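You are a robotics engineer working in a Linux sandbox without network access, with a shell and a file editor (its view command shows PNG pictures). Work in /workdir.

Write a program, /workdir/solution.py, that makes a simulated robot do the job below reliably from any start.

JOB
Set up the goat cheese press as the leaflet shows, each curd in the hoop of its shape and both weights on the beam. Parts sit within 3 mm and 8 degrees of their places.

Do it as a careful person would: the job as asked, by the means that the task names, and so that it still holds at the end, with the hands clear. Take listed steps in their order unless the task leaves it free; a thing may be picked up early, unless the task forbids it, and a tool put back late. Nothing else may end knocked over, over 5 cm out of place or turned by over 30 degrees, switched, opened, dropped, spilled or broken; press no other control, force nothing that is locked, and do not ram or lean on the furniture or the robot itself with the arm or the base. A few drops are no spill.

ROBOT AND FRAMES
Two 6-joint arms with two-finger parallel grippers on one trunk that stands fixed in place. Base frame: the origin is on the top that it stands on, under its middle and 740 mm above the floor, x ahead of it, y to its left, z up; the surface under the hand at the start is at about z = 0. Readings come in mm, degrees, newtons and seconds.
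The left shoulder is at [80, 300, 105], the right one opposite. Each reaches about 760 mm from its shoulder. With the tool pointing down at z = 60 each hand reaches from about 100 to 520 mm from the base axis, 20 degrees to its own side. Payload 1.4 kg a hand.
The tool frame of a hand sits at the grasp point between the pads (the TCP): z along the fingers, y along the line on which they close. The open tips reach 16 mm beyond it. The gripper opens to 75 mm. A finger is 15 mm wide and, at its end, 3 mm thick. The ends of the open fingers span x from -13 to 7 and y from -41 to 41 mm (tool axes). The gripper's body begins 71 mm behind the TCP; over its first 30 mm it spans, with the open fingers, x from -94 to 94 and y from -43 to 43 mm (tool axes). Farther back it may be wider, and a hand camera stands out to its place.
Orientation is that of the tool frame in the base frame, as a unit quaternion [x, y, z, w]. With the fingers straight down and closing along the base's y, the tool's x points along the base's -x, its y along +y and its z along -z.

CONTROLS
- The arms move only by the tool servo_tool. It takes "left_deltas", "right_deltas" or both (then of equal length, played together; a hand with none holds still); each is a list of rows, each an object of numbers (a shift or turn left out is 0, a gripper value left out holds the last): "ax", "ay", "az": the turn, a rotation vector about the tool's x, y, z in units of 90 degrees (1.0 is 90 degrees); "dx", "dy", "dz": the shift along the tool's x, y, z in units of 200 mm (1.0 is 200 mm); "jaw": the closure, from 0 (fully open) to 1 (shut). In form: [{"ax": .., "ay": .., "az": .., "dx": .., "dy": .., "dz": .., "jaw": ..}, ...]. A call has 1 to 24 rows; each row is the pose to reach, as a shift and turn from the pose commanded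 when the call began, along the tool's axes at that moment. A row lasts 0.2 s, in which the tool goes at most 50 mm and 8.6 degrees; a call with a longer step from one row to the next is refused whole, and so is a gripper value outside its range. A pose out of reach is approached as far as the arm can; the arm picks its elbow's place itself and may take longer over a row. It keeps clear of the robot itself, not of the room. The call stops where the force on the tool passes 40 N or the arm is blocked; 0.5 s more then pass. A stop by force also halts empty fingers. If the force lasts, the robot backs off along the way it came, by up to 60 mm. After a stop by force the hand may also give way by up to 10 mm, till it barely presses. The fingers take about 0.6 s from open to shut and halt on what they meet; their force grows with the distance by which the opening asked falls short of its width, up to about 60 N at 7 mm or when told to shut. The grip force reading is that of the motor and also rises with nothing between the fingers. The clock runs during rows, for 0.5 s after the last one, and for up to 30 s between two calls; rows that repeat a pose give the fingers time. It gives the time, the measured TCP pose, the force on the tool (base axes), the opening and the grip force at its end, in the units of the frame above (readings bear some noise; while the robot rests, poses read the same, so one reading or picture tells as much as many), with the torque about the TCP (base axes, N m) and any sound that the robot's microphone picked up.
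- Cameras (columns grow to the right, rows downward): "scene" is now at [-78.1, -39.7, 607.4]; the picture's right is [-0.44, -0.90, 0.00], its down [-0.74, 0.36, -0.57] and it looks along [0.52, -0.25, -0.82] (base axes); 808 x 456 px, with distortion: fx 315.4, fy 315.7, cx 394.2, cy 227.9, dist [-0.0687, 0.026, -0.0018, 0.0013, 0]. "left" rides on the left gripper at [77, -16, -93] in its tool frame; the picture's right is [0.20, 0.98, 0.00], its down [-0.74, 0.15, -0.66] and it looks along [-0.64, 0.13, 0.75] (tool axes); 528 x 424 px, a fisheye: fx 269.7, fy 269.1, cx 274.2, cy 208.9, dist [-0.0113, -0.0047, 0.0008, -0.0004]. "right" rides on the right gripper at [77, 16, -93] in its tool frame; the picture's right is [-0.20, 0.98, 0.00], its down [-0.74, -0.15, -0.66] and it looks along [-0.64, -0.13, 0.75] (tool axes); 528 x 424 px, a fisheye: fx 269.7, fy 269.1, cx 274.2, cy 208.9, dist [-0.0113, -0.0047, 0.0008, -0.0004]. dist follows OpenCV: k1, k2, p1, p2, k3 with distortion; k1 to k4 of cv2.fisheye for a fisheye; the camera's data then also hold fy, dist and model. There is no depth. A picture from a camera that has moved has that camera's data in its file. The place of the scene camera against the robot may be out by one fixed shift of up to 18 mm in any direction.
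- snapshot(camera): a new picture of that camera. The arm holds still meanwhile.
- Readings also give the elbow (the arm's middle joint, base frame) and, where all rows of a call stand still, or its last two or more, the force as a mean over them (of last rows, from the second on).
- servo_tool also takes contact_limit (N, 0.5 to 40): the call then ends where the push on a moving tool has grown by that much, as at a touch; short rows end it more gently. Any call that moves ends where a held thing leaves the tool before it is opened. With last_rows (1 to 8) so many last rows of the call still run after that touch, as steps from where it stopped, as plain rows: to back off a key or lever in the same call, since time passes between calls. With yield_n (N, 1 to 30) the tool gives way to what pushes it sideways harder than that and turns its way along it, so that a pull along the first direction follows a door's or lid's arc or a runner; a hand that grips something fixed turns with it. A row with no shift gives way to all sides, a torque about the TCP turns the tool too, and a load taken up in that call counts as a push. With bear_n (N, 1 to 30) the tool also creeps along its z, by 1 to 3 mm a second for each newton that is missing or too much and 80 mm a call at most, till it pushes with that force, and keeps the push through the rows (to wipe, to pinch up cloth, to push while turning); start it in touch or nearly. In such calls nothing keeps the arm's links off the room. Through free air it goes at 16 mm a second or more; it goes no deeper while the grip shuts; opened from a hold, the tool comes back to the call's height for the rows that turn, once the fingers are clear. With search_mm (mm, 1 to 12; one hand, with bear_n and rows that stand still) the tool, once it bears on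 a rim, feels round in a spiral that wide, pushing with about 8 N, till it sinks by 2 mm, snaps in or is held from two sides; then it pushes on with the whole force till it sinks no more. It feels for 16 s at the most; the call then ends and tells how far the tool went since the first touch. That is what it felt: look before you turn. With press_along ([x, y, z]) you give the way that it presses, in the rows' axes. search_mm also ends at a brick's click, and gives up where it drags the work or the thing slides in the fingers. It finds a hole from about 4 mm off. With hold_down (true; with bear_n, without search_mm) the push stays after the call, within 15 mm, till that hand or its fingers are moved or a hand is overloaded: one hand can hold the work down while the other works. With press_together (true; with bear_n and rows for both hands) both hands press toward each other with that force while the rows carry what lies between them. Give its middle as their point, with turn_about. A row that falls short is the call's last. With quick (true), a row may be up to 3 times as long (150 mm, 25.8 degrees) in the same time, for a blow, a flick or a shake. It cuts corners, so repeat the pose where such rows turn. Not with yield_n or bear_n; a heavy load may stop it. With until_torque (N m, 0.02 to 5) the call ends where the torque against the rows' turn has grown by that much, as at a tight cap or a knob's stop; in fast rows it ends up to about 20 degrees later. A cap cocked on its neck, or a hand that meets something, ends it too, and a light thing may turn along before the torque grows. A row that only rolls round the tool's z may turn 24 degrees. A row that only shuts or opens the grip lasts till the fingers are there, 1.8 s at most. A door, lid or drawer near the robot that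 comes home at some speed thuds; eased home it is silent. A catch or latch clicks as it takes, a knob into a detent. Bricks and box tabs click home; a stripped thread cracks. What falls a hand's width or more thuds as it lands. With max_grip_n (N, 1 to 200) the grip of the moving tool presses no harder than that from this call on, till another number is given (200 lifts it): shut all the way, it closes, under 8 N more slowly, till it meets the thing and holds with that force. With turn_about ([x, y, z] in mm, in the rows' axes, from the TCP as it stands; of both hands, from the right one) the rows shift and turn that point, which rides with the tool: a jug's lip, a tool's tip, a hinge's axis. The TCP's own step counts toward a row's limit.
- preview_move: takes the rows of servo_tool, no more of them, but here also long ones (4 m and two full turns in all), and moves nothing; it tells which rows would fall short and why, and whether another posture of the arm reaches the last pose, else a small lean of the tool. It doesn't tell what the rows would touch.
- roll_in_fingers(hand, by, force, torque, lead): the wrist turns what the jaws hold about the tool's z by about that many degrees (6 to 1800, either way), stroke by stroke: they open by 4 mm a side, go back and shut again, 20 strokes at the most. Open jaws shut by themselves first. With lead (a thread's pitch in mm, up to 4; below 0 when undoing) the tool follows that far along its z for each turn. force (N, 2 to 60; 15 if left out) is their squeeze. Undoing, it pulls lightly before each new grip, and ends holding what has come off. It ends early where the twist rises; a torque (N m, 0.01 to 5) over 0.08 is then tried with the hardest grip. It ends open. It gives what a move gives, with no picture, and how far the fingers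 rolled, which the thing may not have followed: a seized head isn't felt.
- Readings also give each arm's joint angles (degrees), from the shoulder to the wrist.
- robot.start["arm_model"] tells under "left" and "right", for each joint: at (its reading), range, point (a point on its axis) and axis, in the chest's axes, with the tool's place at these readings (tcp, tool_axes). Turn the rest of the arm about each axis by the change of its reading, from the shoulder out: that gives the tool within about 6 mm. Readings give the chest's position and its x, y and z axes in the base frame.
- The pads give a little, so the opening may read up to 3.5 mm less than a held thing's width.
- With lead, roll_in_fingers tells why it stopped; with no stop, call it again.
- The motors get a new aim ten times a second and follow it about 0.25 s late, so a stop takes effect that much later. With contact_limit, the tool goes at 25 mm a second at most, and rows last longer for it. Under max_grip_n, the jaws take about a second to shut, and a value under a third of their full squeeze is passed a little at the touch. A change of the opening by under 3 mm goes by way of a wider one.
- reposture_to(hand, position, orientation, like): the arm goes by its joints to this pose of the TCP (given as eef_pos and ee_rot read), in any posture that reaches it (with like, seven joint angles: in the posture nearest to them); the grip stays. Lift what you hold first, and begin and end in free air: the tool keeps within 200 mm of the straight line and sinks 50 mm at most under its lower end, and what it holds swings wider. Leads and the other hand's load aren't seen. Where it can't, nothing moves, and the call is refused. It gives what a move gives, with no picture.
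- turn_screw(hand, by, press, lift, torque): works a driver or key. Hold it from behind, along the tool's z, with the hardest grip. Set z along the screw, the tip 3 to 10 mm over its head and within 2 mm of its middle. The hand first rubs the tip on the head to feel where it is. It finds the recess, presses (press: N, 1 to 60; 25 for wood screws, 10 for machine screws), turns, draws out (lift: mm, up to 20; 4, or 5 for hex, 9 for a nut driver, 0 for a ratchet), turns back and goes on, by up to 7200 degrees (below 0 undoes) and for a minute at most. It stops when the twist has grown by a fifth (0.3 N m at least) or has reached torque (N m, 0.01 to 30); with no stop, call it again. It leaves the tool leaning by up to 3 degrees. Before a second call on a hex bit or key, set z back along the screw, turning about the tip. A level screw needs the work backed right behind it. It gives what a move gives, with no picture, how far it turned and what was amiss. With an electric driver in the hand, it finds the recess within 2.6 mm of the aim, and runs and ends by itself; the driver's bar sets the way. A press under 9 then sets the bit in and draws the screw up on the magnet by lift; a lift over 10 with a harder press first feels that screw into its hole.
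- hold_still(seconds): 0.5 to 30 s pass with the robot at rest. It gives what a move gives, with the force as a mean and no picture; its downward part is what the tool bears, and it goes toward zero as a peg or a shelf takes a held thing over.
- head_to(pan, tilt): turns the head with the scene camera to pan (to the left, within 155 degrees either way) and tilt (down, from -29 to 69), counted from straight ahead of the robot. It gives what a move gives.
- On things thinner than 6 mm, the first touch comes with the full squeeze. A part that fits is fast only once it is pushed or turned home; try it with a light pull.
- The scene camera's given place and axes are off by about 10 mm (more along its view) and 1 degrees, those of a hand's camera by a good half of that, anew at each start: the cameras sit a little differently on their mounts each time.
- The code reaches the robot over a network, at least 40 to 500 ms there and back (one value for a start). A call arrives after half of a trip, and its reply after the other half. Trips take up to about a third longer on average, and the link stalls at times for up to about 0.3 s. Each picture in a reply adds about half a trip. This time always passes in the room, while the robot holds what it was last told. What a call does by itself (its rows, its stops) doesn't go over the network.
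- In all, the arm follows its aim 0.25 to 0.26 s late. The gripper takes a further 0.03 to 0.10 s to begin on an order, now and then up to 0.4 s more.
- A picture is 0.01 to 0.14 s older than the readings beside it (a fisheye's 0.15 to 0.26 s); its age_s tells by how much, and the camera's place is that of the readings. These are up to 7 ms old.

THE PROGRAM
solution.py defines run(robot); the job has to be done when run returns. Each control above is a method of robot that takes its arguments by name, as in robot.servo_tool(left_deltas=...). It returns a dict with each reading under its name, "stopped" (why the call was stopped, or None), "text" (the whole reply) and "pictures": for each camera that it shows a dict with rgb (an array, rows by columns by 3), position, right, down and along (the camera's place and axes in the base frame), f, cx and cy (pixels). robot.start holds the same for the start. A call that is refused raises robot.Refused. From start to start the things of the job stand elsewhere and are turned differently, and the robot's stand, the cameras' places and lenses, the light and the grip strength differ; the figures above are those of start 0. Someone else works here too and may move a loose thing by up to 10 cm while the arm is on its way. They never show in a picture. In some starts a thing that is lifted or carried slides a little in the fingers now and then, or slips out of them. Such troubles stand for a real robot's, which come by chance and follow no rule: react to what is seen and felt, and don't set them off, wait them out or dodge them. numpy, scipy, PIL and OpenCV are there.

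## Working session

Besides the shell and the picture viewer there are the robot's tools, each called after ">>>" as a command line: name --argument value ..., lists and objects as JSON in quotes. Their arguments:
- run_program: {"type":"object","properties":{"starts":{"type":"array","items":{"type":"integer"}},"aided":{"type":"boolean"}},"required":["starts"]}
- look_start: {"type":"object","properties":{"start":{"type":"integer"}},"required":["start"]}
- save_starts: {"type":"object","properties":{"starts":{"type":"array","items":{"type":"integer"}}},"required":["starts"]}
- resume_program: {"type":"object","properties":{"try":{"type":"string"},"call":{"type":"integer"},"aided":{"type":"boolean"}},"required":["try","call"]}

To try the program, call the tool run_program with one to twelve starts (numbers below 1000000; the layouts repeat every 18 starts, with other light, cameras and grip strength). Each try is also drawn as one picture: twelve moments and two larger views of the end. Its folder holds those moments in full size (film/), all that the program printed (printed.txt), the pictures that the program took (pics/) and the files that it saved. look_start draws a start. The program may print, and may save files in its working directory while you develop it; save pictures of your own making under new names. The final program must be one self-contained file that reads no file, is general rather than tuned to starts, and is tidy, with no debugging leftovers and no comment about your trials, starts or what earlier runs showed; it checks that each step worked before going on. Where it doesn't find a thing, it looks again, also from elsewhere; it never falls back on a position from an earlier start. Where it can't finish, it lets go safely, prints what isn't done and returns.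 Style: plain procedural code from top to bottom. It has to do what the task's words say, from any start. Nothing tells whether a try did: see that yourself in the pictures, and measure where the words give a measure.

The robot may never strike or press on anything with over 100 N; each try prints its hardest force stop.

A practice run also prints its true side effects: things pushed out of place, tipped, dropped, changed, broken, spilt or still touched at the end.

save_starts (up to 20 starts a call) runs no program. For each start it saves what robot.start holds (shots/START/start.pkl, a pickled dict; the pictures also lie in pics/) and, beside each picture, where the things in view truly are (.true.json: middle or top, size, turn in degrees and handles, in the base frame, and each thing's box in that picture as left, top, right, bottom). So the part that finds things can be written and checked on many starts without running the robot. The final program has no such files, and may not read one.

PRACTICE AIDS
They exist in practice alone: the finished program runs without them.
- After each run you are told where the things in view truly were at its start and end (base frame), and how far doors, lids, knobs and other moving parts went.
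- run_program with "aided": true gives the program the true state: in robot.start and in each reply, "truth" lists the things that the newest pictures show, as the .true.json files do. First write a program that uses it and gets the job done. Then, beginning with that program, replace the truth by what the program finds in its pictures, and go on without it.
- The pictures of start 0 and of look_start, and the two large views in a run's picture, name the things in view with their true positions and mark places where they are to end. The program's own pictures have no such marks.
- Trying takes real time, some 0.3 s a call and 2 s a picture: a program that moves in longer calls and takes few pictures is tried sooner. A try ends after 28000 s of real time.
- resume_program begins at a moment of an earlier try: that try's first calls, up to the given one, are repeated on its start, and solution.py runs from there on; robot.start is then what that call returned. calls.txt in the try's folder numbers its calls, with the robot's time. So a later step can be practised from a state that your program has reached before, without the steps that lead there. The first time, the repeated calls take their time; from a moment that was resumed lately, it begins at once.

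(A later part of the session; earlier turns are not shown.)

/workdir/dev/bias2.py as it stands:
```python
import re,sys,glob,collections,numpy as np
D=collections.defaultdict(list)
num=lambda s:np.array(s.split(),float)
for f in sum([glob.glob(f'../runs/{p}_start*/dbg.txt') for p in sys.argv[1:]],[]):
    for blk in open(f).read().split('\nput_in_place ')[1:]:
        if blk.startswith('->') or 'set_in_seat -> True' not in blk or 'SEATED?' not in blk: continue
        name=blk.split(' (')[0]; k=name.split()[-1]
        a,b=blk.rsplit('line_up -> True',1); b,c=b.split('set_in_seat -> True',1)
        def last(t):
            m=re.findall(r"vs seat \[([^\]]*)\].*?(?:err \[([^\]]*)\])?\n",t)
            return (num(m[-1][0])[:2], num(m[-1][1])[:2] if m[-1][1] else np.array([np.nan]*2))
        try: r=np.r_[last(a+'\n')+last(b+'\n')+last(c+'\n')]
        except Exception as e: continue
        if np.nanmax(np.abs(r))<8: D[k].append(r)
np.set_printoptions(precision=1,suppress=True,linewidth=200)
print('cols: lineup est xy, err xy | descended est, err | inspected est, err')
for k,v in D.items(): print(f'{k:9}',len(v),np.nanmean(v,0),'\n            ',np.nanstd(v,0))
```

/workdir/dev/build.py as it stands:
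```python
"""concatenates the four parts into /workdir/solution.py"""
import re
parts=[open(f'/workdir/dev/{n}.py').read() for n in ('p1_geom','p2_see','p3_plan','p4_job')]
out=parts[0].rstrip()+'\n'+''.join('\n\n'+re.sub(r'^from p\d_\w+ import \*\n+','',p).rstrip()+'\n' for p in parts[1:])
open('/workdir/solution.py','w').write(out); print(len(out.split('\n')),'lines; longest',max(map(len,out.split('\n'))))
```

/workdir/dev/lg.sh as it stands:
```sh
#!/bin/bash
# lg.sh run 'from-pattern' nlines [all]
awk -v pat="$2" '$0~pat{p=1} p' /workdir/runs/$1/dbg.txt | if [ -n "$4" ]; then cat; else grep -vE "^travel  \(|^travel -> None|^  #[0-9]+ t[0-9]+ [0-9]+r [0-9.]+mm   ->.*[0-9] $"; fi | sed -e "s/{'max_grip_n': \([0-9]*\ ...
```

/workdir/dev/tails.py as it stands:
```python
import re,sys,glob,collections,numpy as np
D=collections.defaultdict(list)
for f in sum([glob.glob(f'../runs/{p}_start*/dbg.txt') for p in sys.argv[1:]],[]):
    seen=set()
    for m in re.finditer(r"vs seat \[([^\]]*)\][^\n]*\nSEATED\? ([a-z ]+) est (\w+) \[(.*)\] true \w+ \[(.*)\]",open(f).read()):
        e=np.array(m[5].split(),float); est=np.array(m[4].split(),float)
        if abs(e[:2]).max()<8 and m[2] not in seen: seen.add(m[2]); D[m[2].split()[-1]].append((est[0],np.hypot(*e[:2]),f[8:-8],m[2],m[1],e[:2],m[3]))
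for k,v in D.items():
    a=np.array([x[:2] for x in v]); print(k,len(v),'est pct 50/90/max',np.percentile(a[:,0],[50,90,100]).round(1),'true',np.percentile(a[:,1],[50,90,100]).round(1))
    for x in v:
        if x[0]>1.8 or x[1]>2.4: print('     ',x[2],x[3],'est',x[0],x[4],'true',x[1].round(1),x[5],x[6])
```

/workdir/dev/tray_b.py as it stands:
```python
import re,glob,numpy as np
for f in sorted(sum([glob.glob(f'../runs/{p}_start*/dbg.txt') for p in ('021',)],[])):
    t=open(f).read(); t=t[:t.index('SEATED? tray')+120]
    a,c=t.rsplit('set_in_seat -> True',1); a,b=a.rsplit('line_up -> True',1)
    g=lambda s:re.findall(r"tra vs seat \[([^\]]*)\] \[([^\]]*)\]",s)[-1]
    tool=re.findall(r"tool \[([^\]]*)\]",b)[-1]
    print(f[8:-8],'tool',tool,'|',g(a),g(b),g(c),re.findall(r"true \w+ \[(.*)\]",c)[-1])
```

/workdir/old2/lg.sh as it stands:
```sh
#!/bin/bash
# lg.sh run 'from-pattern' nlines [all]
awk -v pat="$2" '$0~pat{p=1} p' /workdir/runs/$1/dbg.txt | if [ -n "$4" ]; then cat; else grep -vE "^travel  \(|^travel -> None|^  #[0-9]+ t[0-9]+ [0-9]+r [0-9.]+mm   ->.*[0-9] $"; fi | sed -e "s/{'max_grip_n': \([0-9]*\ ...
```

>>> run_program --starts '[88,89,90,91,92,93,94,95,96,97,98,99]' --aided true

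```text
start 88: the program ran to its end; ended at 1299 s after 660 calls; force stops 0; side effects: none; picture: runs/021_start88/film.png
truly, at the start (base frame, mm): cheese press base middle [312.0, -269.0, 76.0], turned -92.0 degrees; whey tray middle [447.0, -96.0, 8.0], turned -90.0 degrees; round drain plate middle [217.0, -57.0, 8.0], turned -87.0 degrees; round cheese hoop middle [142.0, -543.0, 25.0], turned -121.0 degrees; round curd middle [344.0, -726.0, 23.0], turned -84.0 degrees; round follower middle [342.0, 46.0, 20.0], turned -108.0 degrees; oval drain plate middle [158.0, -449.0, 8.0], turned -103.0 degrees; oval cheese hoop middle [243.0, 46.0, 25.0], turned -109.0 degrees; oval curd middle [429.0, -728.0, 23.0], turned -100.0 degrees; oval follower middle [328.0, -584.0, 20.0], turned -97.0 degrees; square drain plate middle [339.0, -41.0, 8.0], turned -86.0 degrees; square cheese hoop middle [285.0, -480.0, 25.0], turned -89.0 degrees; square curd middle [259.0, -724.0, 23.0], turned -87.0 degrees; square follower middle [311.0, 173.0, 20.0], turned -81.0 degrees; press beam middle [460.0, -457.0, 20.0], turned -85.0 degrees; iron weight middle [450.0, 109.0, 16.0], turned -56.0 degrees
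truly, at the end (base frame, mm): cheese press base middle [312.0, -269.0, 76.0], turned -92.0 degrees; whey tray middle [311.0, -270.0, 29.0], turned -92.0 degrees; round drain plate middle [314.0, -192.0, 33.0], turned 165.0 degrees; round cheese hoop middle [314.0, -192.0, 58.0], turned -78.0 degrees; round follower middle [314.0, -192.0, 91.0], turned -133.0 degrees; oval drain plate middle [311.0, -271.0, 33.0], turned 88.0 degrees; oval cheese hoop middle [311.0, -271.0, 58.0], turned -93.0 degrees; oval follower middle [310.0, -271.0, 91.0], turned -92.0 degrees; square drain plate middle [309.0, -348.0, 33.0], turned 178.0 degrees; square cheese hoop middle [310.0, -347.0, 58.0], turned -93.0 degrees; square follower middle [310.0, -348.0, 91.0], turned 177.0 degrees; press beam middle [312.0, -270.0, 131.0], turned 88.0 degrees; iron weight middle [310.0, -314.0, 142.0], turned -103.0 degrees; iron weight middle [313.0, -225.0, 142.0], turned -50.0 degrees; cheese press leaflet middle [633.0, -98.0, 133.0], turned -87.0 degrees
redo first weight
FAILED TRY square hoop call 218
square hoop: put down to be taken anew
FAILED TRY round curd call 362
round curd: slipped out of the fingers
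FAILED TRY first weight call 587
first weight: not right in its seat
real 2204 sim 1299.1 calls 660 looks 172

start 89: the program ran to its end; ended at 964 s after 532 calls; force stops 0; side effects: none; picture: runs/021_start89/film.png
truly, at the start (base frame, mm): cheese press base middle [282.0, -291.0, 76.0], turned -82.0 degrees; whey tray middle [453.0, -115.0, 8.0], turned -89.0 degrees; round drain plate middle [150.0, -102.0, 8.0], turned -100.0 degrees; round cheese hoop middle [274.0, -597.0, 25.0], turned -72.0 degrees; round curd middle [278.0, -750.0, 23.0], turned -66.0 degrees; round follower middle [336.0, 45.0, 20.0], turned -81.0 degrees; oval drain plate middle [187.0, -538.0, 8.0], turned -99.0 degrees; oval cheese hoop middle [162.0, 23.0, 25.0], turned -69.0 degrees; oval curd middle [359.0, -725.0, 23.0], turned -82.0 degrees; oval follower middle [371.0, -601.0, 20.0], turned -87.0 degrees; square drain plate middle [346.0, -49.0, 8.0], turned -92.0 degrees; square cheese hoop middle [377.0, -515.0, 25.0], turned -113.0 degrees; square curd middle [197.0, -774.0, 23.0], turned -69.0 degrees; square follower middle [292.0, 180.0, 20.0], turned -65.0 degrees; press beam middle [468.0, -467.0, 20.0], turned -95.0 degrees; iron weight middle [477.0, 63.0, 16.0], turned -87.0 degrees
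truly, at the end (base frame, mm): cheese press base middle [323.0, -260.0, 76.0], turned -82.0 degrees; whey tray middle [322.0, -260.0, 29.0], turned -82.0 degrees; round drain plate middle [311.0, -182.0, 33.0], turned 164.0 degrees; round cheese hoop middle [311.0, -183.0, 58.0], turned -39.0 degrees; round follower middle [311.0, -183.0, 91.0], turned -115.0 degrees; oval drain plate middle [321.0, -260.0, 33.0], turned -83.0 degrees; oval cheese hoop middle [321.0, -260.0, 58.0], turned -83.0 degrees; oval follower middle [320.0, -260.0, 91.0], turned -83.0 degrees; square drain plate middle [332.0, -337.0, 33.0], turned -172.0 degrees; square cheese hoop middle [332.0, -336.0, 58.0], turned 8.0 degrees; square follower middle [332.0, -337.0, 91.0], turned -172.0 degrees; press beam middle [323.0, -261.0, 131.0], turned -82.0 degrees; iron weight middle [316.0, -216.0, 142.0], turned -113.0 degrees; iron weight middle [328.0, -305.0, 142.0], turned -50.0 degrees; cheese press leaflet middle [648.0, -66.0, 133.0], turned -84.0 degrees
redo oval hoop
FAILED TRY oval hoop call 232
oval hoop: not right in its seat
real 1680 sim 964.3 calls 532 looks 143

start 90: the program ran to its end; ended at 1159 s after 634 calls; force stops 0; side effects: press weight on the floor; picture: runs/021_start90/film.png
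truly, at the start (base frame, mm): cheese press base middle [310.0, -290.0, 76.0], turned -96.0 degrees; whey tray middle [452.0, -115.0, 8.0], turned -89.0 degrees; round drain plate middle [244.0, -54.0, 8.0], turned -67.0 degrees; round cheese hoop middle [137.0, -471.0, 25.0], turned -114.0 degrees; round curd middle [317.0, -724.0, 23.0], turned -87.0 degrees; round follower middle [337.0, 66.0, 20.0], turned -71.0 degrees; oval drain plate middle [239.0, -512.0, 8.0], turned -73.0 degrees; oval cheese hoop middle [231.0, 61.0, 25.0], turned -82.0 degrees; oval curd middle [402.0, -730.0, 23.0], turned -103.0 degrees; oval follower middle [352.0, -586.0, 20.0], turned -73.0 degrees; square drain plate middle [355.0, -68.0, 8.0], turned -84.0 degrees; square cheese hoop middle [357.0, -502.0, 25.0], turned -96.0 degrees; square curd middle [232.0, -719.0, 23.0], turned -90.0 degrees; square follower middle [316.0, 176.0, 20.0], turned -109.0 degrees; press beam middle [436.0, -454.0, 20.0], turned -87.0 degrees; iron weight middle [459.0, 63.0, 16.0], turned -102.0 degrees
truly, at the end (base frame, mm): cheese press base middle [310.0, -290.0, 76.0], turned -96.0 degrees; whey tray middle [308.0, -289.0, 30.0], turned -96.0 degrees; round drain plate middle [316.0, -211.0, 33.0], turned -172.0 degrees; round cheese hoop middle [316.0, -211.0, 58.0], turned -61.0 degrees; round follower middle [316.0, -211.0, 91.0], turned -101.0 degrees; oval drain plate middle [308.0, -290.0, 33.0], turned 84.0 degrees; oval cheese hoop middle [307.0, -290.0, 58.0], turned -95.0 degrees; oval follower middle [308.0, -290.0, 91.0], turned -95.0 degrees; square drain plate middle [301.0, -366.0, 33.0], turned 175.0 degrees; square cheese hoop middle [301.0, -367.0, 58.0], turned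 85.0 degrees; square follower middle [300.0, -367.0, 91.0], turned 175.0 degrees; press beam middle [310.0, -290.0, 131.0], turned 84.0 degrees; iron weight middle [-446.0, 683.0, -724.0], turned -138.0 degrees; iron weight middle [528.0, -298.0, 16.0], turned -107.0 degrees; cheese press leaflet middle [690.0, -133.0, 133.0], turned -90.0 degrees
redo round plate
FAILED TRY round plate call 116
round plate: not right in its seat
FAILED TRY square curd call 276
square curd: no longer where it was seen
FAILED TRY first weight call 489
first weight: slipped out of the fingers
FAILED TRY first weight call 513
first weight: not found
FAILED TRY first weight call 537
first weight: not found
FAILED TRY first weight call 561
first weight: not found
FAILED TRY first weight call 585
first weight: not found
FAILED TRY first weight call 609
first weight: not found
FAILED TRY first weight call 633
first weight: not found
Not done: first weight, second weight
real 1935 sim 1158.7 calls 634 looks 199

start 91: the program ran to its end; ended at 1112 s after 564 calls; force stops 0; side effects: none; picture: runs/021_start91/film.png
truly, at the start (base frame, mm): cheese press base middle [279.0, -271.0, 76.0], turned -85.0 degrees; whey tray middle [450.0, -101.0, 8.0], turned -87.0 degrees; round drain plate middle [257.0, -45.0, 8.0], turned -85.0 degrees; round cheese hoop middle [255.0, -622.0, 25.0], turned -103.0 degrees; round curd middle [437.0, -707.0, 23.0], turned -77.0 degrees; round follower middle [263.0, 81.0, 20.0], turned -96.0 degrees; oval drain plate middle [161.0, -508.0, 8.0], turned -79.0 degrees; oval cheese hoop middle [187.0, 33.0, 25.0], turned -88.0 degrees; oval curd middle [522.0, -698.0, 23.0], turned -93.0 degrees; oval follower middle [334.0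, -601.0, 20.0], turned -99.0 degrees; square drain plate middle [340.0, -38.0, 8.0], turned -90.0 degrees; square cheese hoop middle [311.0, -522.0, 25.0], turned -82.0 degrees; square follower middle [271.0, 173.0, 20.0], turned -118.0 degrees; press beam middle [439.0, -421.0, 20.0], turned -92.0 degrees; iron weight middle [444.0, 95.0, 16.0], turned -56.0 degrees; iron weight middle [527.0, -440.0, 16.0], turned -62.0 degrees
truly, at the end (base frame, mm): cheese press base middle [279.0, -271.0, 76.0], turned -85.0 degrees; whey tray middle [278.0, -271.0, 29.0], turned -85.0 degrees; round drain plate middle [272.0, -193.0, 33.0], turned -177.0 degrees; round cheese hoop middle [272.0, -193.0, 58.0], turned -38.0 degrees; round follower middle [273.0, -193.0, 91.0], turned -130.0 degrees; oval drain plate middle [278.0, -272.0, 33.0], turned 95.0 degrees; oval cheese hoop middle [278.0, -272.0, 58.0], turned -84.0 degrees; oval follower middle [279.0, -271.0, 91.0], turned -84.0 degrees; square drain plate middle [284.0, -349.0, 33.0], turned -176.0 degrees; square cheese hoop middle [285.0, -349.0, 58.0], turned 5.0 degrees; square follower middle [286.0, -349.0, 91.0], turned -176.0 degrees; press beam middle [279.0, -271.0, 131.0], turned 95.0 degrees; iron weight middle [282.0, -316.0, 142.0], turned -97.0 degrees; iron weight middle [275.0, -226.0, 142.0], turned -36.0 degrees; cheese press leaflet middle [648.0, -56.0, 133.0], turned -98.0 degrees
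redo second weight
FAILED TRY tray call 32
tray: slipped out of the fingers
FAILED TRY square hoop call 151
square hoop: no longer where it was seen
FAILED TRY second weight call 527
second weight: not right in its seat
real 1896 sim 1112.2 calls 564 looks 152

start 92: the program ran to its end; ended at 904 s after 528 calls; force stops 0; side effects: none; picture: runs/021_start92/film.png
truly, at the start (base frame, mm): cheese press base middle [317.0, -296.0, 76.0], turned -90.0 degrees; whey tray middle [455.0, -119.0, 8.0], turned -93.0 degrees; round drain plate middle [159.0, -110.0, 8.0], turned -97.0 degrees; round cheese hoop middle [199.0, -617.0, 25.0], turned -51.0 degrees; round curd middle [414.0, -734.0, 23.0], turned -95.0 degrees; round follower middle [265.0, 51.0, 20.0], turned -90.0 degrees; oval drain plate middle [187.0, -435.0, 8.0], turned -78.0 degrees; oval cheese hoop middle [176.0, 62.0, 25.0], turned -108.0 degrees; oval curd middle [497.0, -751.0, 23.0], turned -111.0 degrees; oval follower middle [325.0, -608.0, 20.0], turned -82.0 degrees; square drain plate middle [337.0, -60.0, 8.0], turned -91.0 degrees; square cheese hoop middle [330.0, -511.0, 25.0], turned -76.0 degrees; square curd middle [331.0, -717.0, 23.0], turned -98.0 degrees; square follower middle [369.0, 117.0, 20.0], turned -88.0 degrees; press beam middle [443.0, -437.0, 20.0], turned -84.0 degrees; iron weight middle [467.0, 111.0, 16.0], turned -104.0 degrees
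truly, at the end (base frame, mm): cheese press base middle [317.0, -296.0, 76.0], turned -90.0 degrees; whey tray middle [316.0, -295.0, 29.0], turned -90.0 degrees; round drain plate middle [316.0, -218.0, 33.0], turned 148.0 degrees; round cheese hoop middle [317.0, -218.0, 58.0], turned -14.0 degrees; round follower middle [317.0, -218.0, 91.0], turned -131.0 degrees; oval drain plate middle [315.0, -296.0, 33.0], turned 90.0 degrees; oval cheese hoop middle [315.0, -296.0, 58.0], turned -90.0 degrees; oval follower middle [316.0, -296.0, 91.0], turned -90.0 degrees; square drain plate middle [316.0, -373.0, 33.0], turned -180.0 degrees; square cheese hoop middle [316.0, -373.0, 58.0], turned 0.0 degrees; square follower middle [317.0, -374.0, 91.0], turned -180.0 degrees; press beam middle [317.0, -296.0, 131.0], turned -90.0 degrees; iron weight middle [316.0, -341.0, 142.0], turned -158.0 degrees; iron weight middle [316.0, -251.0, 142.0], turned -90.0 degrees; cheese press leaflet middle [660.0, -120.0, 133.0], turned -82.0 degrees
redo square follower
FAILED TRY square follower call 355
square follower: not right in its seat
real 1604 sim 904.1 calls 528 looks 141

start 93: the program ran to its end; ended at 938 s after 596 calls; force stops 0; side effects: none; picture: runs/021_start93/film.png
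truly, at the start (base frame, mm): cheese press base middle [308.0, -272.0, 76.0], turned -92.0 degrees; whey tray middle [456.0, -132.0, 8.0], turned -97.0 degrees; round drain plate middle [177.0, -150.0, 8.0], turned -58.0 degrees; round cheese hoop middle [183.0, -558.0, 25.0], turned -97.0 degrees; round curd middle [305.0, -734.0, 23.0], turned -75.0 degrees; round follower middle [346.0, 34.0, 20.0], turned -103.0 degrees; oval drain plate middle [163.0, -464.0, 8.0], turned -79.0 degrees; oval cheese hoop middle [231.0, 56.0, 25.0], turned -127.0 degrees; oval curd middle [389.0, -722.0, 23.0], turned -91.0 degrees; oval follower middle [256.0, -590.0, 20.0], turned -103.0 degrees; square drain plate middle [347.0, -53.0, 8.0], turned -82.0 degrees; square cheese hoop middle [341.0, -501.0, 25.0], turned -70.0 degrees; square curd middle [221.0, -745.0, 23.0], turned -78.0 degrees; square follower middle [355.0, 154.0, 20.0], turned -106.0 degrees; press beam middle [453.0, -485.0, 20.0], turned -81.0 degrees; iron weight middle [441.0, 96.0, 16.0], turned -72.0 degrees
truly, at the end (base frame, mm): cheese press base middle [308.0, -272.0, 76.0], turned -92.0 degrees; whey tray middle [308.0, -273.0, 29.0], turned -92.0 degrees; round drain plate middle [311.0, -195.0, 33.0], turned -158.0 degrees; round cheese hoop middle [311.0, -195.0, 58.0], turned -73.0 degrees; round follower middle [311.0, -195.0, 91.0], turned -122.0 degrees; oval drain plate middle [309.0, -274.0, 33.0], turned 89.0 degrees; oval cheese hoop middle [308.0, -274.0, 58.0], turned -92.0 degrees; oval follower middle [308.0, -274.0, 91.0], turned -92.0 degrees; square drain plate middle [305.0, -351.0, 33.0], turned 178.0 degrees; square cheese hoop middle [304.0, -351.0, 58.0], turned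 -2.0 degrees; square follower middle [305.0, -351.0, 91.0], turned 178.0 degrees; press beam middle [308.0, -273.0, 131.0], turned 88.0 degrees; iron weight middle [307.0, -318.0, 142.0], turned -121.0 degrees; iron weight middle [308.0, -228.0, 142.0], turned -75.0 degrees; cheese press leaflet middle [648.0, -122.0, 133.0], turned -93.0 degrees
redo tray
FAILED TRY tray call 60
tray: not right in its seat
real 1671 sim 937.5 calls 596 looks 156

start 94: the program ran to its end; ended at 1051 s after 498 calls; force stops 0; side effects: none; picture: runs/021_start94/film.png
truly, at the start (base frame, mm): cheese press base middle [280.0, -291.0, 76.0], turned -84.0 degrees; whey tray middle [465.0, -113.0, 8.0], turned -88.0 degrees; round drain plate middle [237.0, -60.0, 8.0], turned -85.0 degrees; round cheese hoop middle [193.0, -632.0, 25.0], turned -66.0 degrees; round follower middle [348.0, 51.0, 20.0], turned -58.0 degrees; oval drain plate middle [257.0, -508.0, 8.0], turned -98.0 degrees; oval cheese hoop middle [152.0, -48.0, 25.0], turned -108.0 degrees; oval curd middle [521.0, -719.0, 23.0], turned -94.0 degrees; oval follower middle [331.0, -612.0, 20.0], turned -98.0 degrees; square drain plate middle [355.0, -56.0, 8.0], turned -79.0 degrees; square cheese hoop middle [340.0, -516.0, 25.0], turned -61.0 degrees; square curd middle [351.0, -733.0, 23.0], turned -81.0 degrees; square follower middle [360.0, 131.0, 20.0], turned -80.0 degrees; press beam middle [431.0, -456.0, 20.0], turned -94.0 degrees; iron weight middle [458.0, 93.0, 16.0], turned -77.0 degrees; iron weight middle [541.0, -432.0, 16.0], turned -81.0 degrees
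truly, at the end (base frame, mm): cheese press base middle [280.0, -291.0, 76.0], turned -84.0 degrees; whey tray middle [279.0, -291.0, 29.0], turned -84.0 degrees; round drain plate middle [270.0, -214.0, 33.0], turned -176.0 degrees; round cheese hoop middle [270.0, -214.0, 58.0], turned 18.0 degrees; round follower middle [270.0, -214.0, 91.0], turned -82.0 degrees; oval drain plate middle [278.0, -292.0, 33.0], turned -83.0 degrees; oval cheese hoop middle [279.0, -291.0, 58.0], turned 96.0 degrees; oval follower middle [279.0, -292.0, 91.0], turned -84.0 degrees; square drain plate middle [288.0, -369.0, 33.0], turned -173.0 degrees; square cheese hoop middle [289.0, -369.0, 58.0], turned 7.0 degrees; square follower middle [289.0, -369.0, 91.0], turned -173.0 degrees; press beam middle [280.0, -291.0, 131.0], turned -84.0 degrees; iron weight middle [285.0, -336.0, 142.0], turned -137.0 degrees; iron weight middle [274.0, -246.0, 142.0], turned -48.0 degrees; cheese press leaflet middle [660.0, -77.0, 133.0], turned -87.0 degrees
redo square hoop
FAILED TRY square hoop call 154
square hoop: not right in its seat
FAILED TRY round hoop call 178
round hoop: no longer where it was seen
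real 1766 sim 1050.3 calls 498 looks 140

start 95: the program ran to its end; ended at 893 s after 534 calls; force stops 0; side effects: none; picture: runs/021_start95/film.png
truly, at the start (base frame, mm): cheese press base middle [235.0, -276.0, 76.0], turned -77.0 degrees; whey tray middle [430.0, -152.0, 8.0], turned -95.0 degrees; round drain plate middle [212.0, -60.0, 8.0], turned -86.0 degrees; round cheese hoop middle [196.0, -599.0, 25.0], turned -81.0 degrees; round curd middle [207.0, -708.0, 23.0], turned -76.0 degrees; round follower middle [236.0, 32.0, 20.0], turned -69.0 degrees; oval drain plate middle [120.0, -527.0, 8.0], turned -83.0 degrees; oval cheese hoop middle [122.0, 6.0, 25.0], turned -73.0 degrees; oval curd middle [291.0, -697.0, 23.0], turned -92.0 degrees; oval follower middle [313.0, -597.0, 20.0], turned -77.0 degrees; square drain plate middle [300.0, -55.0, 8.0], turned -99.0 degrees; square cheese hoop middle [237.0, -513.0, 25.0], turned -73.0 degrees; square curd middle [123.0, -718.0, 23.0], turned -79.0 degrees; square follower middle [305.0, 133.0, 20.0], turned -114.0 degrees; press beam middle [407.0, -467.0, 20.0], turned -88.0 degrees; iron weight middle [423.0, 82.0, 16.0], turned -120.0 degrees
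truly, at the end (base frame, mm): cheese press base middle [235.0, -276.0, 76.0], turned -77.0 degrees; whey tray middle [234.0, -276.0, 29.0], turned -77.0 degrees; round drain plate middle [216.0, -199.0, 33.0], turned -171.0 degrees; round cheese hoop middle [216.0, -200.0, 58.0], turned -36.0 degrees; round follower middle [216.0, -200.0, 91.0], turned -109.0 degrees; oval drain plate middle [234.0, -276.0, 33.0], turned -79.0 degrees; oval cheese hoop middle [234.0, -276.0, 58.0], turned 101.0 degrees; oval follower middle [234.0, -276.0, 91.0], turned -79.0 degrees; square drain plate middle [251.0, -352.0, 33.0], turned -77.0 degrees; square cheese hoop middle [250.0, -352.0, 58.0], turned 103.0 degrees; square follower middle [251.0, -352.0, 91.0], turned -168.0 degrees; press beam middle [235.0, -275.0, 131.0], turned -77.0 degrees; iron weight middle [244.0, -319.0, 142.0], turned -167.0 degrees; iron weight middle [224.0, -232.0, 142.0], turned -16.0 degrees; cheese press leaflet middle [638.0, -65.0, 133.0], turned -91.0 degrees
redo oval plate
FAILED TRY oval plate call 135
oval plate: not right in its seat
real 1631 sim 892.6 calls 534 looks 144

start 96: the program ran to its end; ended at 940 s after 499 calls; force stops 0; side effects: none; picture: runs/021_start96/film.png
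truly, at the start (base frame, mm): cheese press base middle [266.0, -283.0, 76.0], turned -86.0 degrees; whey tray middle [451.0, -84.0, 8.0], turned -87.0 degrees; round drain plate middle [186.0, -48.0, 8.0], turned -77.0 degrees; round cheese hoop middle [150.0, -607.0, 25.0], turned -106.0 degrees; round curd middle [379.0, -727.0, 23.0], turned -88.0 degrees; round follower middle [348.0, 35.0, 20.0], turned -83.0 degrees; oval drain plate middle [224.0, -505.0, 8.0], turned -95.0 degrees; oval cheese hoop middle [263.0, 51.0, 25.0], turned -128.0 degrees; oval curd middle [463.0, -735.0, 23.0], turned -104.0 degrees; oval follower middle [346.0, -617.0, 20.0], turned -79.0 degrees; square drain plate middle [343.0, -57.0, 8.0], turned -85.0 degrees; square cheese hoop middle [355.0, -488.0, 25.0], turned -85.0 degrees; square curd middle [294.0, -720.0, 23.0], turned -91.0 degrees; square follower middle [319.0, 147.0, 20.0], turned -63.0 degrees; press beam middle [440.0, -422.0, 20.0], turned -85.0 degrees; iron weight middle [434.0, 95.0, 16.0], turned -99.0 degrees
truly, at the end (base frame, mm): cheese press base middle [266.0, -283.0, 76.0], turned -86.0 degrees; whey tray middle [266.0, -283.0, 29.0], turned -86.0 degrees; round drain plate middle [261.0, -205.0, 33.0], turned 176.0 degrees; round cheese hoop middle [261.0, -205.0, 58.0], turned -52.0 degrees; round follower middle [262.0, -205.0, 91.0], turned -100.0 degrees; oval drain plate middle [266.0, -285.0, 33.0], turned 94.0 degrees; oval cheese hoop middle [265.0, -285.0, 58.0], turned -85.0 degrees; oval follower middle [265.0, -284.0, 91.0], turned -86.0 degrees; square drain plate middle [272.0, -362.0, 33.0], turned -176.0 degrees; square cheese hoop middle [272.0, -361.0, 58.0], turned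 4.0 degrees; square follower middle [272.0, -361.0, 91.0], turned -176.0 degrees; press beam middle [267.0, -284.0, 131.0], turned 94.0 degrees; iron weight middle [269.0, -329.0, 142.0], turned -153.0 degrees; iron weight middle [264.0, -239.0, 142.0], turned -53.0 degrees; cheese press leaflet middle [654.0, -10.0, 133.0], turned -92.0 degrees
redo first weight
FAILED TRY first weight call 438
first weight: not right in its seat
real 1602 sim 939.9 calls 499 looks 137

start 97: the program ran to its end; ended at 1109 s after 547 calls; force stops 0; side effects: none; picture: runs/021_start97/film.png
truly, at the start (base frame, mm): cheese press base middle [279.0, -285.0, 76.0], turned -101.0 degrees; whey tray middle [458.0, -166.0, 8.0], turned -92.0 degrees; round drain plate middle [218.0, -62.0, 8.0], turned -94.0 degrees; round cheese hoop middle [200.0, -628.0, 25.0], turned -87.0 degrees; round curd middle [428.0, -733.0, 23.0], turned -69.0 degrees; round follower middle [243.0, 58.0, 20.0], turned -90.0 degrees; oval drain plate middle [252.0, -512.0, 8.0], turned -80.0 degrees; oval cheese hoop middle [165.0, 41.0, 25.0], turned -101.0 degrees; oval curd middle [510.0, -711.0, 23.0], turned -85.0 degrees; oval follower middle [335.0, -608.0, 20.0], turned -97.0 degrees; square drain plate middle [356.0, -46.0, 8.0], turned -88.0 degrees; square cheese hoop middle [328.0, -511.0, 25.0], turned -86.0 degrees; square follower middle [306.0, 152.0, 20.0], turned -114.0 degrees; press beam middle [423.0, -477.0, 20.0], turned -90.0 degrees; iron weight middle [468.0, 59.0, 16.0], turned -76.0 degrees; iron weight middle [532.0, -455.0, 16.0], turned -122.0 degrees
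truly, at the end (base frame, mm): cheese press base middle [279.0, -285.0, 76.0], turned -101.0 degrees; whey tray middle [279.0, -285.0, 29.0], turned -100.0 degrees; round drain plate middle [294.0, -209.0, 33.0], turned 155.0 degrees; round cheese hoop middle [294.0, -209.0, 58.0], turned -69.0 degrees; round follower middle [294.0, -209.0, 91.0], turned -145.0 degrees; oval drain plate middle [279.0, -287.0, 33.0], turned 80.0 degrees; oval cheese hoop middle [278.0, -287.0, 58.0], turned -100.0 degrees; oval follower middle [278.0, -286.0, 91.0], turned -100.0 degrees; square drain plate middle [265.0, -361.0, 33.0], turned 169.0 degrees; square cheese hoop middle [265.0, -361.0, 58.0], turned -10.0 degrees; square follower middle [265.0, -361.0, 91.0], turned 170.0 degrees; press beam middle [279.0, -286.0, 131.0], turned 80.0 degrees; iron weight middle [270.0, -330.0, 142.0], turned -112.0 degrees; iron weight middle [287.0, -241.0, 142.0], turned -96.0 degrees; cheese press leaflet middle [661.0, -36.0, 133.0], turned -93.0 degrees
redo second weight
FAILED TRY second weight call 515
second weight: not right in its seat
real 1851 sim 1108.8 calls 547 looks 144

start 98: the program ran to its end; ended at 1110 s after 540 calls; force stops 0; side effects: none; picture: runs/021_start98/film.png
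truly, at the start (base frame, mm): cheese press base middle [269.0, -282.0, 76.0], turned -100.0 degrees; whey tray middle [461.0, -130.0, 8.0], turned -99.0 degrees; round drain plate middle [176.0, -45.0, 8.0], turned -49.0 degrees; round cheese hoop middle [238.0, -599.0, 25.0], turned -91.0 degrees; round curd middle [329.0, -733.0, 23.0], turned -62.0 degrees; round follower middle [355.0, 47.0, 20.0], turned -74.0 degrees; oval drain plate middle [213.0, -508.0, 8.0], turned -110.0 degrees; oval cheese hoop middle [255.0, 61.0, 25.0], turned -85.0 degrees; oval curd middle [408.0, -703.0, 23.0], turned -78.0 degrees; oval follower middle [305.0, -597.0, 20.0], turned -93.0 degrees; square drain plate middle [342.0, -40.0, 8.0], turned -86.0 degrees; square cheese hoop middle [328.0, -502.0, 25.0], turned -87.0 degrees; square curd middle [250.0, -764.0, 23.0], turned -65.0 degrees; square follower middle [295.0, 181.0, 20.0], turned -57.0 degrees; press beam middle [442.0, -459.0, 20.0], turned -95.0 degrees; iron weight middle [521.0, 72.0, 16.0], turned -86.0 degrees
truly, at the end (base frame, mm): cheese press base middle [269.0, -282.0, 76.0], turned -100.0 degrees; whey tray middle [268.0, -281.0, 29.0], turned -100.0 degrees; round drain plate middle [281.0, -205.0, 33.0], turned 166.0 degrees; round cheese hoop middle [281.0, -205.0, 58.0], turned -92.0 degrees; round follower middle [281.0, -205.0, 91.0], turned -98.0 degrees; oval drain plate middle [267.0, -283.0, 33.0], turned -99.0 degrees; oval cheese hoop middle [267.0, -283.0, 58.0], turned -99.0 degrees; oval follower middle [267.0, -284.0, 91.0], turned -99.0 degrees; square drain plate middle [255.0, -358.0, 33.0], turned 170.0 degrees; square cheese hoop middle [255.0, -358.0, 58.0], turned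 -9.0 degrees; square follower middle [256.0, -359.0, 91.0], turned -99.0 degrees; press beam middle [268.0, -283.0, 131.0], turned 80.0 degrees; iron weight middle [276.0, -238.0, 142.0], turned -103.0 degrees; iron weight middle [260.0, -327.0, 142.0], turned -98.0 degrees; cheese press leaflet middle [672.0, -43.0, 133.0], turned -88.0 degrees
redo beam
FAILED TRY round plate call 100
round plate: put down to be taken anew
FAILED TRY beam call 440
beam: not right in its seat
real 1812 sim 1110.3 calls 540 looks 145

start 99: the program ran to its end; ended at 858 s after 493 calls; force stops 0; side effects: none; picture: runs/021_start99/film.png
truly, at the start (base frame, mm): cheese press base middle [301.0, -296.0, 76.0], turned -92.0 degrees; whey tray middle [453.0, -115.0, 8.0], turned -89.0 degrees; round drain plate middle [237.0, -85.0, 8.0], turned -74.0 degrees; round cheese hoop middle [195.0, -604.0, 25.0], turned -97.0 degrees; round curd middle [284.0, -734.0, 23.0], turned -93.0 degrees; round follower middle [351.0, 53.0, 20.0], turned -82.0 degrees; oval drain plate middle [157.0, -496.0, 8.0], turned -90.0 degrees; oval cheese hoop middle [183.0, 70.0, 25.0], turned -79.0 degrees; oval curd middle [367.0, -750.0, 23.0], turned -109.0 degrees; oval follower middle [353.0, -602.0, 20.0], turned -114.0 degrees; square drain plate middle [346.0, -44.0, 8.0], turned -78.0 degrees; square cheese hoop middle [274.0, -511.0, 25.0], turned -97.0 degrees; square curd middle [200.0, -719.0, 23.0], turned -96.0 degrees; square follower middle [375.0, 134.0, 20.0], turned -57.0 degrees; press beam middle [476.0, -418.0, 20.0], turned -93.0 degrees; iron weight middle [472.0, 90.0, 16.0], turned -65.0 degrees
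truly, at the end (base frame, mm): cheese press base middle [301.0, -296.0, 76.0], turned -92.0 degrees; whey tray middle [300.0, -298.0, 29.0], turned -91.0 degrees; round drain plate middle [302.0, -220.0, 33.0], turned -171.0 degrees; round cheese hoop middle [303.0, -219.0, 58.0], turned -62.0 degrees; round follower middle [303.0, -219.0, 91.0], turned -120.0 degrees; oval drain plate middle [301.0, -299.0, 33.0], turned 89.0 degrees; oval cheese hoop middle [301.0, -298.0, 58.0], turned -91.0 degrees; oval follower middle [302.0, -297.0, 91.0], turned -91.0 degrees; square drain plate middle [299.0, -375.0, 33.0], turned 179.0 degrees; square cheese hoop middle [299.0, -374.0, 58.0], turned -1.0 degrees; square follower middle [300.0, -374.0, 91.0], turned -92.0 degrees; press beam middle [301.0, -297.0, 131.0], turned 88.0 degrees; iron weight middle [303.0, -252.0, 142.0], turned -86.0 degrees; iron weight middle [300.0, -342.0, 142.0], turned -93.0 degrees; cheese press leaflet middle [626.0, -125.0, 133.0], turned -88.0 degrees
redo oval follower
FAILED TRY oval follower call 382
oval follower: not right in its seat
real 1551 sim 858.2 calls 493 looks 137
```

```bash
cd /workdir/dev; python3 build.py; ./lg.sh 021_start90 'put_in_place first weight' 34 all; OMP_NUM_THREADS=1 python3 bias2.py 021; python3 tails.py 021
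```

```text
1848 lines; longest 120
put_in_place first weight (call 475, real 1435s)
pick_up first weight (call 475, real 1435s)
  #476 t822 2r 0.0mm 0.057 g200 -> [320.8 -300.6 219.2] F [0.3 0.9 0.0] op 70.4 0.1 
travel  (call 476, real 1437s)
  #477 t827 20r 399.3mm   -> [448.1 44.3 60.0] F [0.3 -0.1 0.6] op 70.4 0.1 
travel -> None
 L124 fw94/4   tool [477.3 23.0 60.5]
close_on first weight (call 478, real 1444s)
  #479 t828 2r 3.4mm   -> [444.7 43.2 57.5] F [2.9 2.4 0.5] op 70.4 0.1 
  #480 t830 5r 35.1mm  cl -> [454.7 55.3 28.9] F [-3.1 -3.2 0.6] op 70.4 0.1 
 L125 fw93/4   tool [485.1 32.9 29.3]
  #482 t831 2r 6.0mm   -> [455.2 57.5 23.6] F [1.9 1.3 0.3] op 70.4 0.0 
  #483 t832 2r 0.0mm 1.0 g200 -> [455.7 58.0 23.9] F [1.4 1.0 1.7] op 54.3 59.6 
close_on -> True
  #484 t834 3r 15.4mm   -> [447.7 49.2 29.9] F [4.8 3.8 -4.5] op 54.3 60.6 
 L126 fw88/2   tool [476.6 27.2 27.8]
    fw vs seat [165.8 283.9 -123.0] [1.0 0.0] inhand [6.7 0.0 23.1]  | truth z [3.0, 36.0] tilt 2 err [36.3 -17.1 -0.6 5.5]
pick_up -> True
set_in_seat first weight (call 485, real 1456s)
travel  (call 485, real 1456s)
  #486 t843 21r 178.0mm   -> [422.5 -91.4 137.7] F [1.0 0.2 -0.6] op 0.0 46.3 STOP stopped in row 21 (right hand): the held thing left the tool; the commanded pose is now the 
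travel -> stopped in row 21 (right hand): the held thing left the tool; the commanded pose is now the measured one
set_in_seat -> False
lose  (call 486, real 1474s)
  #487 t844 2r 0.0mm 0.142 g200 -> [422.6 -90.7 138.1] F [-0.3 -0.5 -0.7] op 64.3 0.1  heard: thud, thud, thud
lose -> None
  #488 t846 6r 46.4mm   -> [408.6 -101.8 178.3] F [0.6 0.1 -1.1] op 64.3 0.0 
 L127 lea80/7 sw94/4  MISSING {'first weight'} tool [422.0 -117.6 180.4]
put_in_place -> slipped out of the fingers
put_in_place first weight (call 489, real 1480s)
travel  (call 489, real 1480s)
  #490 t849 8r 66.5mm   -> [353.0 -74.5 205.9] F [-1.7 -1.4 -2.4] op 64.3 0.1 
travel -> None
 L128 sw93/1 lea68/4 bas85/1 bea92/1 tra78/0  MISSING {'first weight'} tool [368.7 -84.2 207.0]
cols: lineup est xy, err xy | descended est, err | inspected est, err
tray      13 [ 0.5 -0.1  0.7  0.1  0.2 -0.2  0.7 -0.1 -0.4 -0.2  0.1 -0.1] 
             [0.3 0.4 0.5 0.7 0.5 0.6 0.4 0.4 0.5 0.5 0.4 0.4]
plate     35 [-0.  -0.   0.1 -0.4 -0.3 -0.3  0.2 -0.5 -0.5 -0.   0.  -0.1] 
             [0.4 0.3 1.  0.7 0.4 0.5 1.  0.8 0.5 0.6 1.  0.5]
hoop      36 [ 0.   0.1  0.  -0.  -0.3  0.2 -0.  -0.  -0.3  0.3  0.   0.1] 
             [0.4 0.3 1.  0.6 0.5 0.4 0.9 0.6 0.5 0.6 1.  0.6]
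curd      35 [ 0.1  0.2 -0.2  0.2 -0.4 -0.  -0.2  0.2 -0.3  0.  -0.3  0.1] 
             [0.4 0.3 1.6 0.5 0.7 0.6 1.6 0.5 0.6 0.6 1.6 0.5]
follower  37 [ 0.  -0.1 -0.3  0.3  0.1 -0.1 -0.3  0.2 -0.1  0.  -0.   0.1] 
             [0.3 0.4 1.4 0.4 0.8 0.4 1.6 0.5 0.6 0.4 1.5 0.5]
beam      13 [-0.1 -0.1  0.4  0.1 -0.  -0.2  0.3  0.1  0.   0.   0.2  0.4] 
             [0.3 0.3 0.4 0.4 0.5 0.5 0.4 0.3 0.5 0.4 0.4 0.5]
weight    17 [ 0.1  0.   0.5  0.4  0.4  0.2  0.2  0.4 -0.1  0.2  0.2  0.4] 
             [0.3 0.3 0.7 0.4 0.5 0.4 0.7 0.5 0.5 0.4 0.8 0.4]
tray 12 est pct 50/90/max [0.6 1.3 1.4] true [1.  1.4 2.2]
plate 36 est pct 50/90/max [0.8 1.2 1.7] true [1.4 2.5 2.9]
      021_start99 round plate est 1.7 -0.9 -1.4 0.0 true 2.6 [ 2.  -1.7] True
      021_start98 round plate est 0.8 -0.8 0.1 0.0 true 2.8 [-0.7 -2.7] True
      021_start94 round plate est 1.1 -1.1 -0.3 0.1 true 2.9 [ 0.3 -2.9] True
      021_start90 round plate est 0.5 -0.5 0.3 0.0 true 2.6 [-1.2 -2.3] True
hoop 36 est pct 50/90/max [0.8 1.3 1.8] true [1.3 2.3 3.5]
      021_start99 round hoop est 1.8 -0.1 1.8 0.1 true 2.6 [ 2.  -1.7] True
      021_start90 round hoop est 1.1 -1.1 -0.4 0.1 true 3.5 [-1.1 -3.3] True
      021_start90 oval hoop est 1.1 -0.9 0.6 0.1 true 3.1 [-0.7 -3. ] True
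curd 36 est pct 50/90/max [0.7 1.2 1.8] true [1.2 2.8 3.5]
      021_start92 oval curd est 0.9 -0.6 0.7 -0.1 true 2.8 [-2. -2.] True
      021_start89 square curd est 1.1 -0.8 -0.7 0.1 true 2.9 [-0.6 -2.8] True
      021_start90 square curd est 1.8 -0.8 1.7 0.0 true 3.2 [-2.4 -2.1] True
      021_start90 oval curd est 1.3 -0.8 0.9 -0.1 true 3.5 [-1.7 -3.1] True
      021_start95 square curd est 1.1 -1.0 0.5 0.0 true 2.7 [-1.5 -2.3] True
follower 36 est pct 50/90/max [0.5 0.9 1.6] true [1.2 2.2 3.3]
      021_start89 oval follower est 1.6 -1.6 0.1 -0.0 true 3.3 [-1.4 -3. ] True
      021_start90 round follower est 0.4 -0.3 0.3 -0.0 true 2.6 [-1.2 -2.3] True
beam 12 est pct 50/90/max [0.6 0.8 1. ] true [0.5 1.4 1.4]
weight 18 est pct 50/90/max [0.6 1.  1.2] true [1.  1.2 1.4]
```

```bash
cd /workdir/dev; sed -i "s/('017','018')/('021',)/" tray_b.py; python3 tray_b.py; for s in 88 91; do grep -B6 -A6 "left the tool" ../runs/021_start$s/dbg.txt | cut -c1-170 | head -16; echo; done
```

```text
021_start88 tool 259.5 -266.2 45.6 | ('-0.1 -0.1 9.9', '0.3 -0.1') ('0.2 -0.1 0.4', '0.3 0.1') ('-0.1 -0.1 -0.0', '0.1 0.1') 1.0 0.0 0.0 0.0 0.0
021_start89 tool 273.1 -273.3 45.7 | ('0.4 0.1 10.6', '0.4 -0.0') ('0.3 -0.5 0.2', '0.1 -0.0') ('-0.4 -0.4 -0.1', '0.1 -0.0') -0.1 -1.0 0.0 0.0 0.0
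021_start90 tool 254.0 -285.8 44.9 | ('0.3 -0.2 10.2', '0.4 -0.1') ('-0.8 0.6 0.3', '0.2 -0.1') ('-1.3 0.5 0.0', '0.0 0.0') -0.8 -2.1 0.0 0.0 1.0
021_start91 tool 240.2 -279.1 45.0 | ('0.5 -0.6 10.5', '0.3 -0.2') ('1.0 0.8 0.1', '0.3 -0.2') ('0.1 0.2 -0.0', '0.1 -0.2') 0.0 0.0 0.0 0.0 0.0
021_start92 tool 264.5 -295.1 44.6 | ('0.5 0.3 11.1', '0.2 -0.0') ('-0.5 -0.2 -0.6', '0.1 -0.0') ('-0.8 -0.2 -0.1', '0.0 -0.1') 0.0 -1.0 0.0 0.0 0.0
021_start93 tool 265.2 -264.4 46.2 | ('-0.2 -0.4 9.9', '0.4 -0.2') ('0.3 -0.5 0.4', '0.3 0.1') ('-0.2 -0.3 -0.0', '0.1 0.1') 0.0 0.0 0.0 0.0 0.0
021_start94 tool 221.8 -296.9 44.7 | ('0.8 -0.2 10.5', '0.5 -0.0') ('-0.5 -0.1 0.9', '0.0 -0.1') ('-1.2 -0.2 -0.0', '0.1 -0.0') -0.1 -1.0 0.0 0.0 0.0
021_start95 tool 188.9 -287.2 44.7 | ('0.5 0.4 10.6', '0.3 -0.1') ('0.6 -0.5 -0.2', '0.1 0.0') ('-0.1 -0.6 -0.1', '0.0 -0.0') -0.2 -1.0 0.0 0.0 0.0
021_start96 tool 211.2 -282.9 44.1 | ('0.8 0.5 12.0', '0.2 -0.1') ('0.6 -0.0 -0.4', '0.2 0.3') ('0.1 -0.0 0.0', '0.0 0.4') -0.0 0.0 0.0 0.0 0.0
021_start97 tool 242.7 -271.0 44.7 | ('0.4 0.4 11.5', '0.0 0.0') ('0.4 -0.7 -0.1', '0.1 -0.1') ('0.1 -0.5 -0.0', '0.1 0.1') 1.0 0.2 0.0 0.0 0.0
021_start98 tool 214.6 -271.8 44.7 | ('1.0 -0.4 11.1', '0.2 -0.0') ('-0.2 0.5 0.4', '0.1 -0.1') ('-0.7 0.7 -0.1', '0.1 0.0') -0.8 -1.2 0.0 0.0 0.0
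021_start99 tool 254.8 -298.9 44.2 | ('0.9 -0.2 10.3', '0.2 -0.2') ('0.4 -1.0 -0.5', '0.2 0.2') ('-0.1 -0.9 -0.0', '0.1 0.2') 1.0 0.0 0.0 0.0 0.0
line_up -> True
  #145 t326 3r 9.4mm  {'contact_limit': 18} -> [311.7 -271.3 48.5] F [0.1 0.7 3.9] op 36.6 27.4 
 L38 tra81/0 bea100/1 bas97/0 sp100/0 op90/1 rp100/0   play [-0.6 -0.3 -0.2] tool [308.7 -268.9 50.5]
    op vs seat [-0.7 -0.2 0.2] [0.4 -0.1] inhand [0.9 0.0 24.2] [-0.3 1.1 0.7] | truth z [26.0, 42.0] tilt 1 err [0.1 0.7 -0.5 0.0]
  #147 t329 2r 0.0mm 0.41866666666666663 {'max_grip_n': 200} -> [311.3 -271.4 47.1] F [-0.2 -0.5 1.5] op 44.0 5.0 
set_in_seat -> True
  #148 t330 5r 42.1mm   -> [311.4 -271.5 54.3] F [0.5 0.6 0.7] op 43.4 0.0 STOP stopped in row 3 (right hand): the held thing left the tool; the commanded pose is now the
  #149 t332 6r 34.9mm   -> [312.7 -272.1 88.8] F [0.3 -0.4 -1.5] op 43.4 0.0 
inspect oval plate (call 149, real 624s)
travel  (call 149, real 624s)
  #150 t336 16r 43.3mm   -> [283.9 -238.1 94.4] F [-0.2 -0.3 1.0] op 43.4 0.0 
travel -> None
 L39 tra79/2 bas98/1 sw99/2 op100/0 lea100/0 rf100/1 rp100/1   play [0.4 0.1 0.1] tool [280.3 -236.7 97.1]
--
  #357 t725 3r 14.8mm   -> [338.0 -718.8 54.2] F [-0.3 0.1 -3.0] op 47.1 14.5 
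 L93 rc77/0 boa97/3 oc94/1   play [-0.2 -0.8 0.2] tool [338.0 -717.6 51.0]

  #27 t84 3r 14.0mm   -> [398.2 -117.0 32.6] F [0.3 0.6 -2.6] op 2.5 59.5 
 L9 tra93/0 bas95/1 rp100/0 oh92/2 sp100/0   play [-0.0 -0.5 -0.1] tool [410.9 -110.8 34.2]
    tra vs seat [171.4 166.5 -10.6] [0.1 -1.8] inhand [0.5 -48.4 22.9]  | truth z [11.0, 27.0] tilt 0 err [2.3 -2.5 0.4 0.2]
pick_up -> True
set_in_seat tray (call 28, real 188s)
travel  (call 28, real 188s)
  #29 t91 14r 145.8mm   -> [384.1 -152.7 62.7] F [-4.1 -2.6 -0.3] op 0.1 45.4 STOP stopped in row 7 (right hand): the held thing left the tool; the commanded pose is now 
travel -> stopped in row 7 (right hand): the held thing left the tool; the commanded pose is now the measured one
set_in_seat -> False
lose  (call 29, real 206s)
  #30 t92 2r 0.0mm 0.8333333333333334 {'max_grip_n': 200} -> [384.0 -152.2 62.6] F [0.8 0.8 -0.1] op 13.2 0.2 
lose -> None
  #31 t94 5r 42.0mm   -> [383.7 -151.7 103.3] F [0.4 -0.4 -1.4] op 13.2 0.0 
 L10 bas86/1 oh87/2 rp100/1 rf100/0 sp100/1 lea100/1 new tra  play [0.3 -0.3 0.2] tool [396.7 -147.3 105.6]
```

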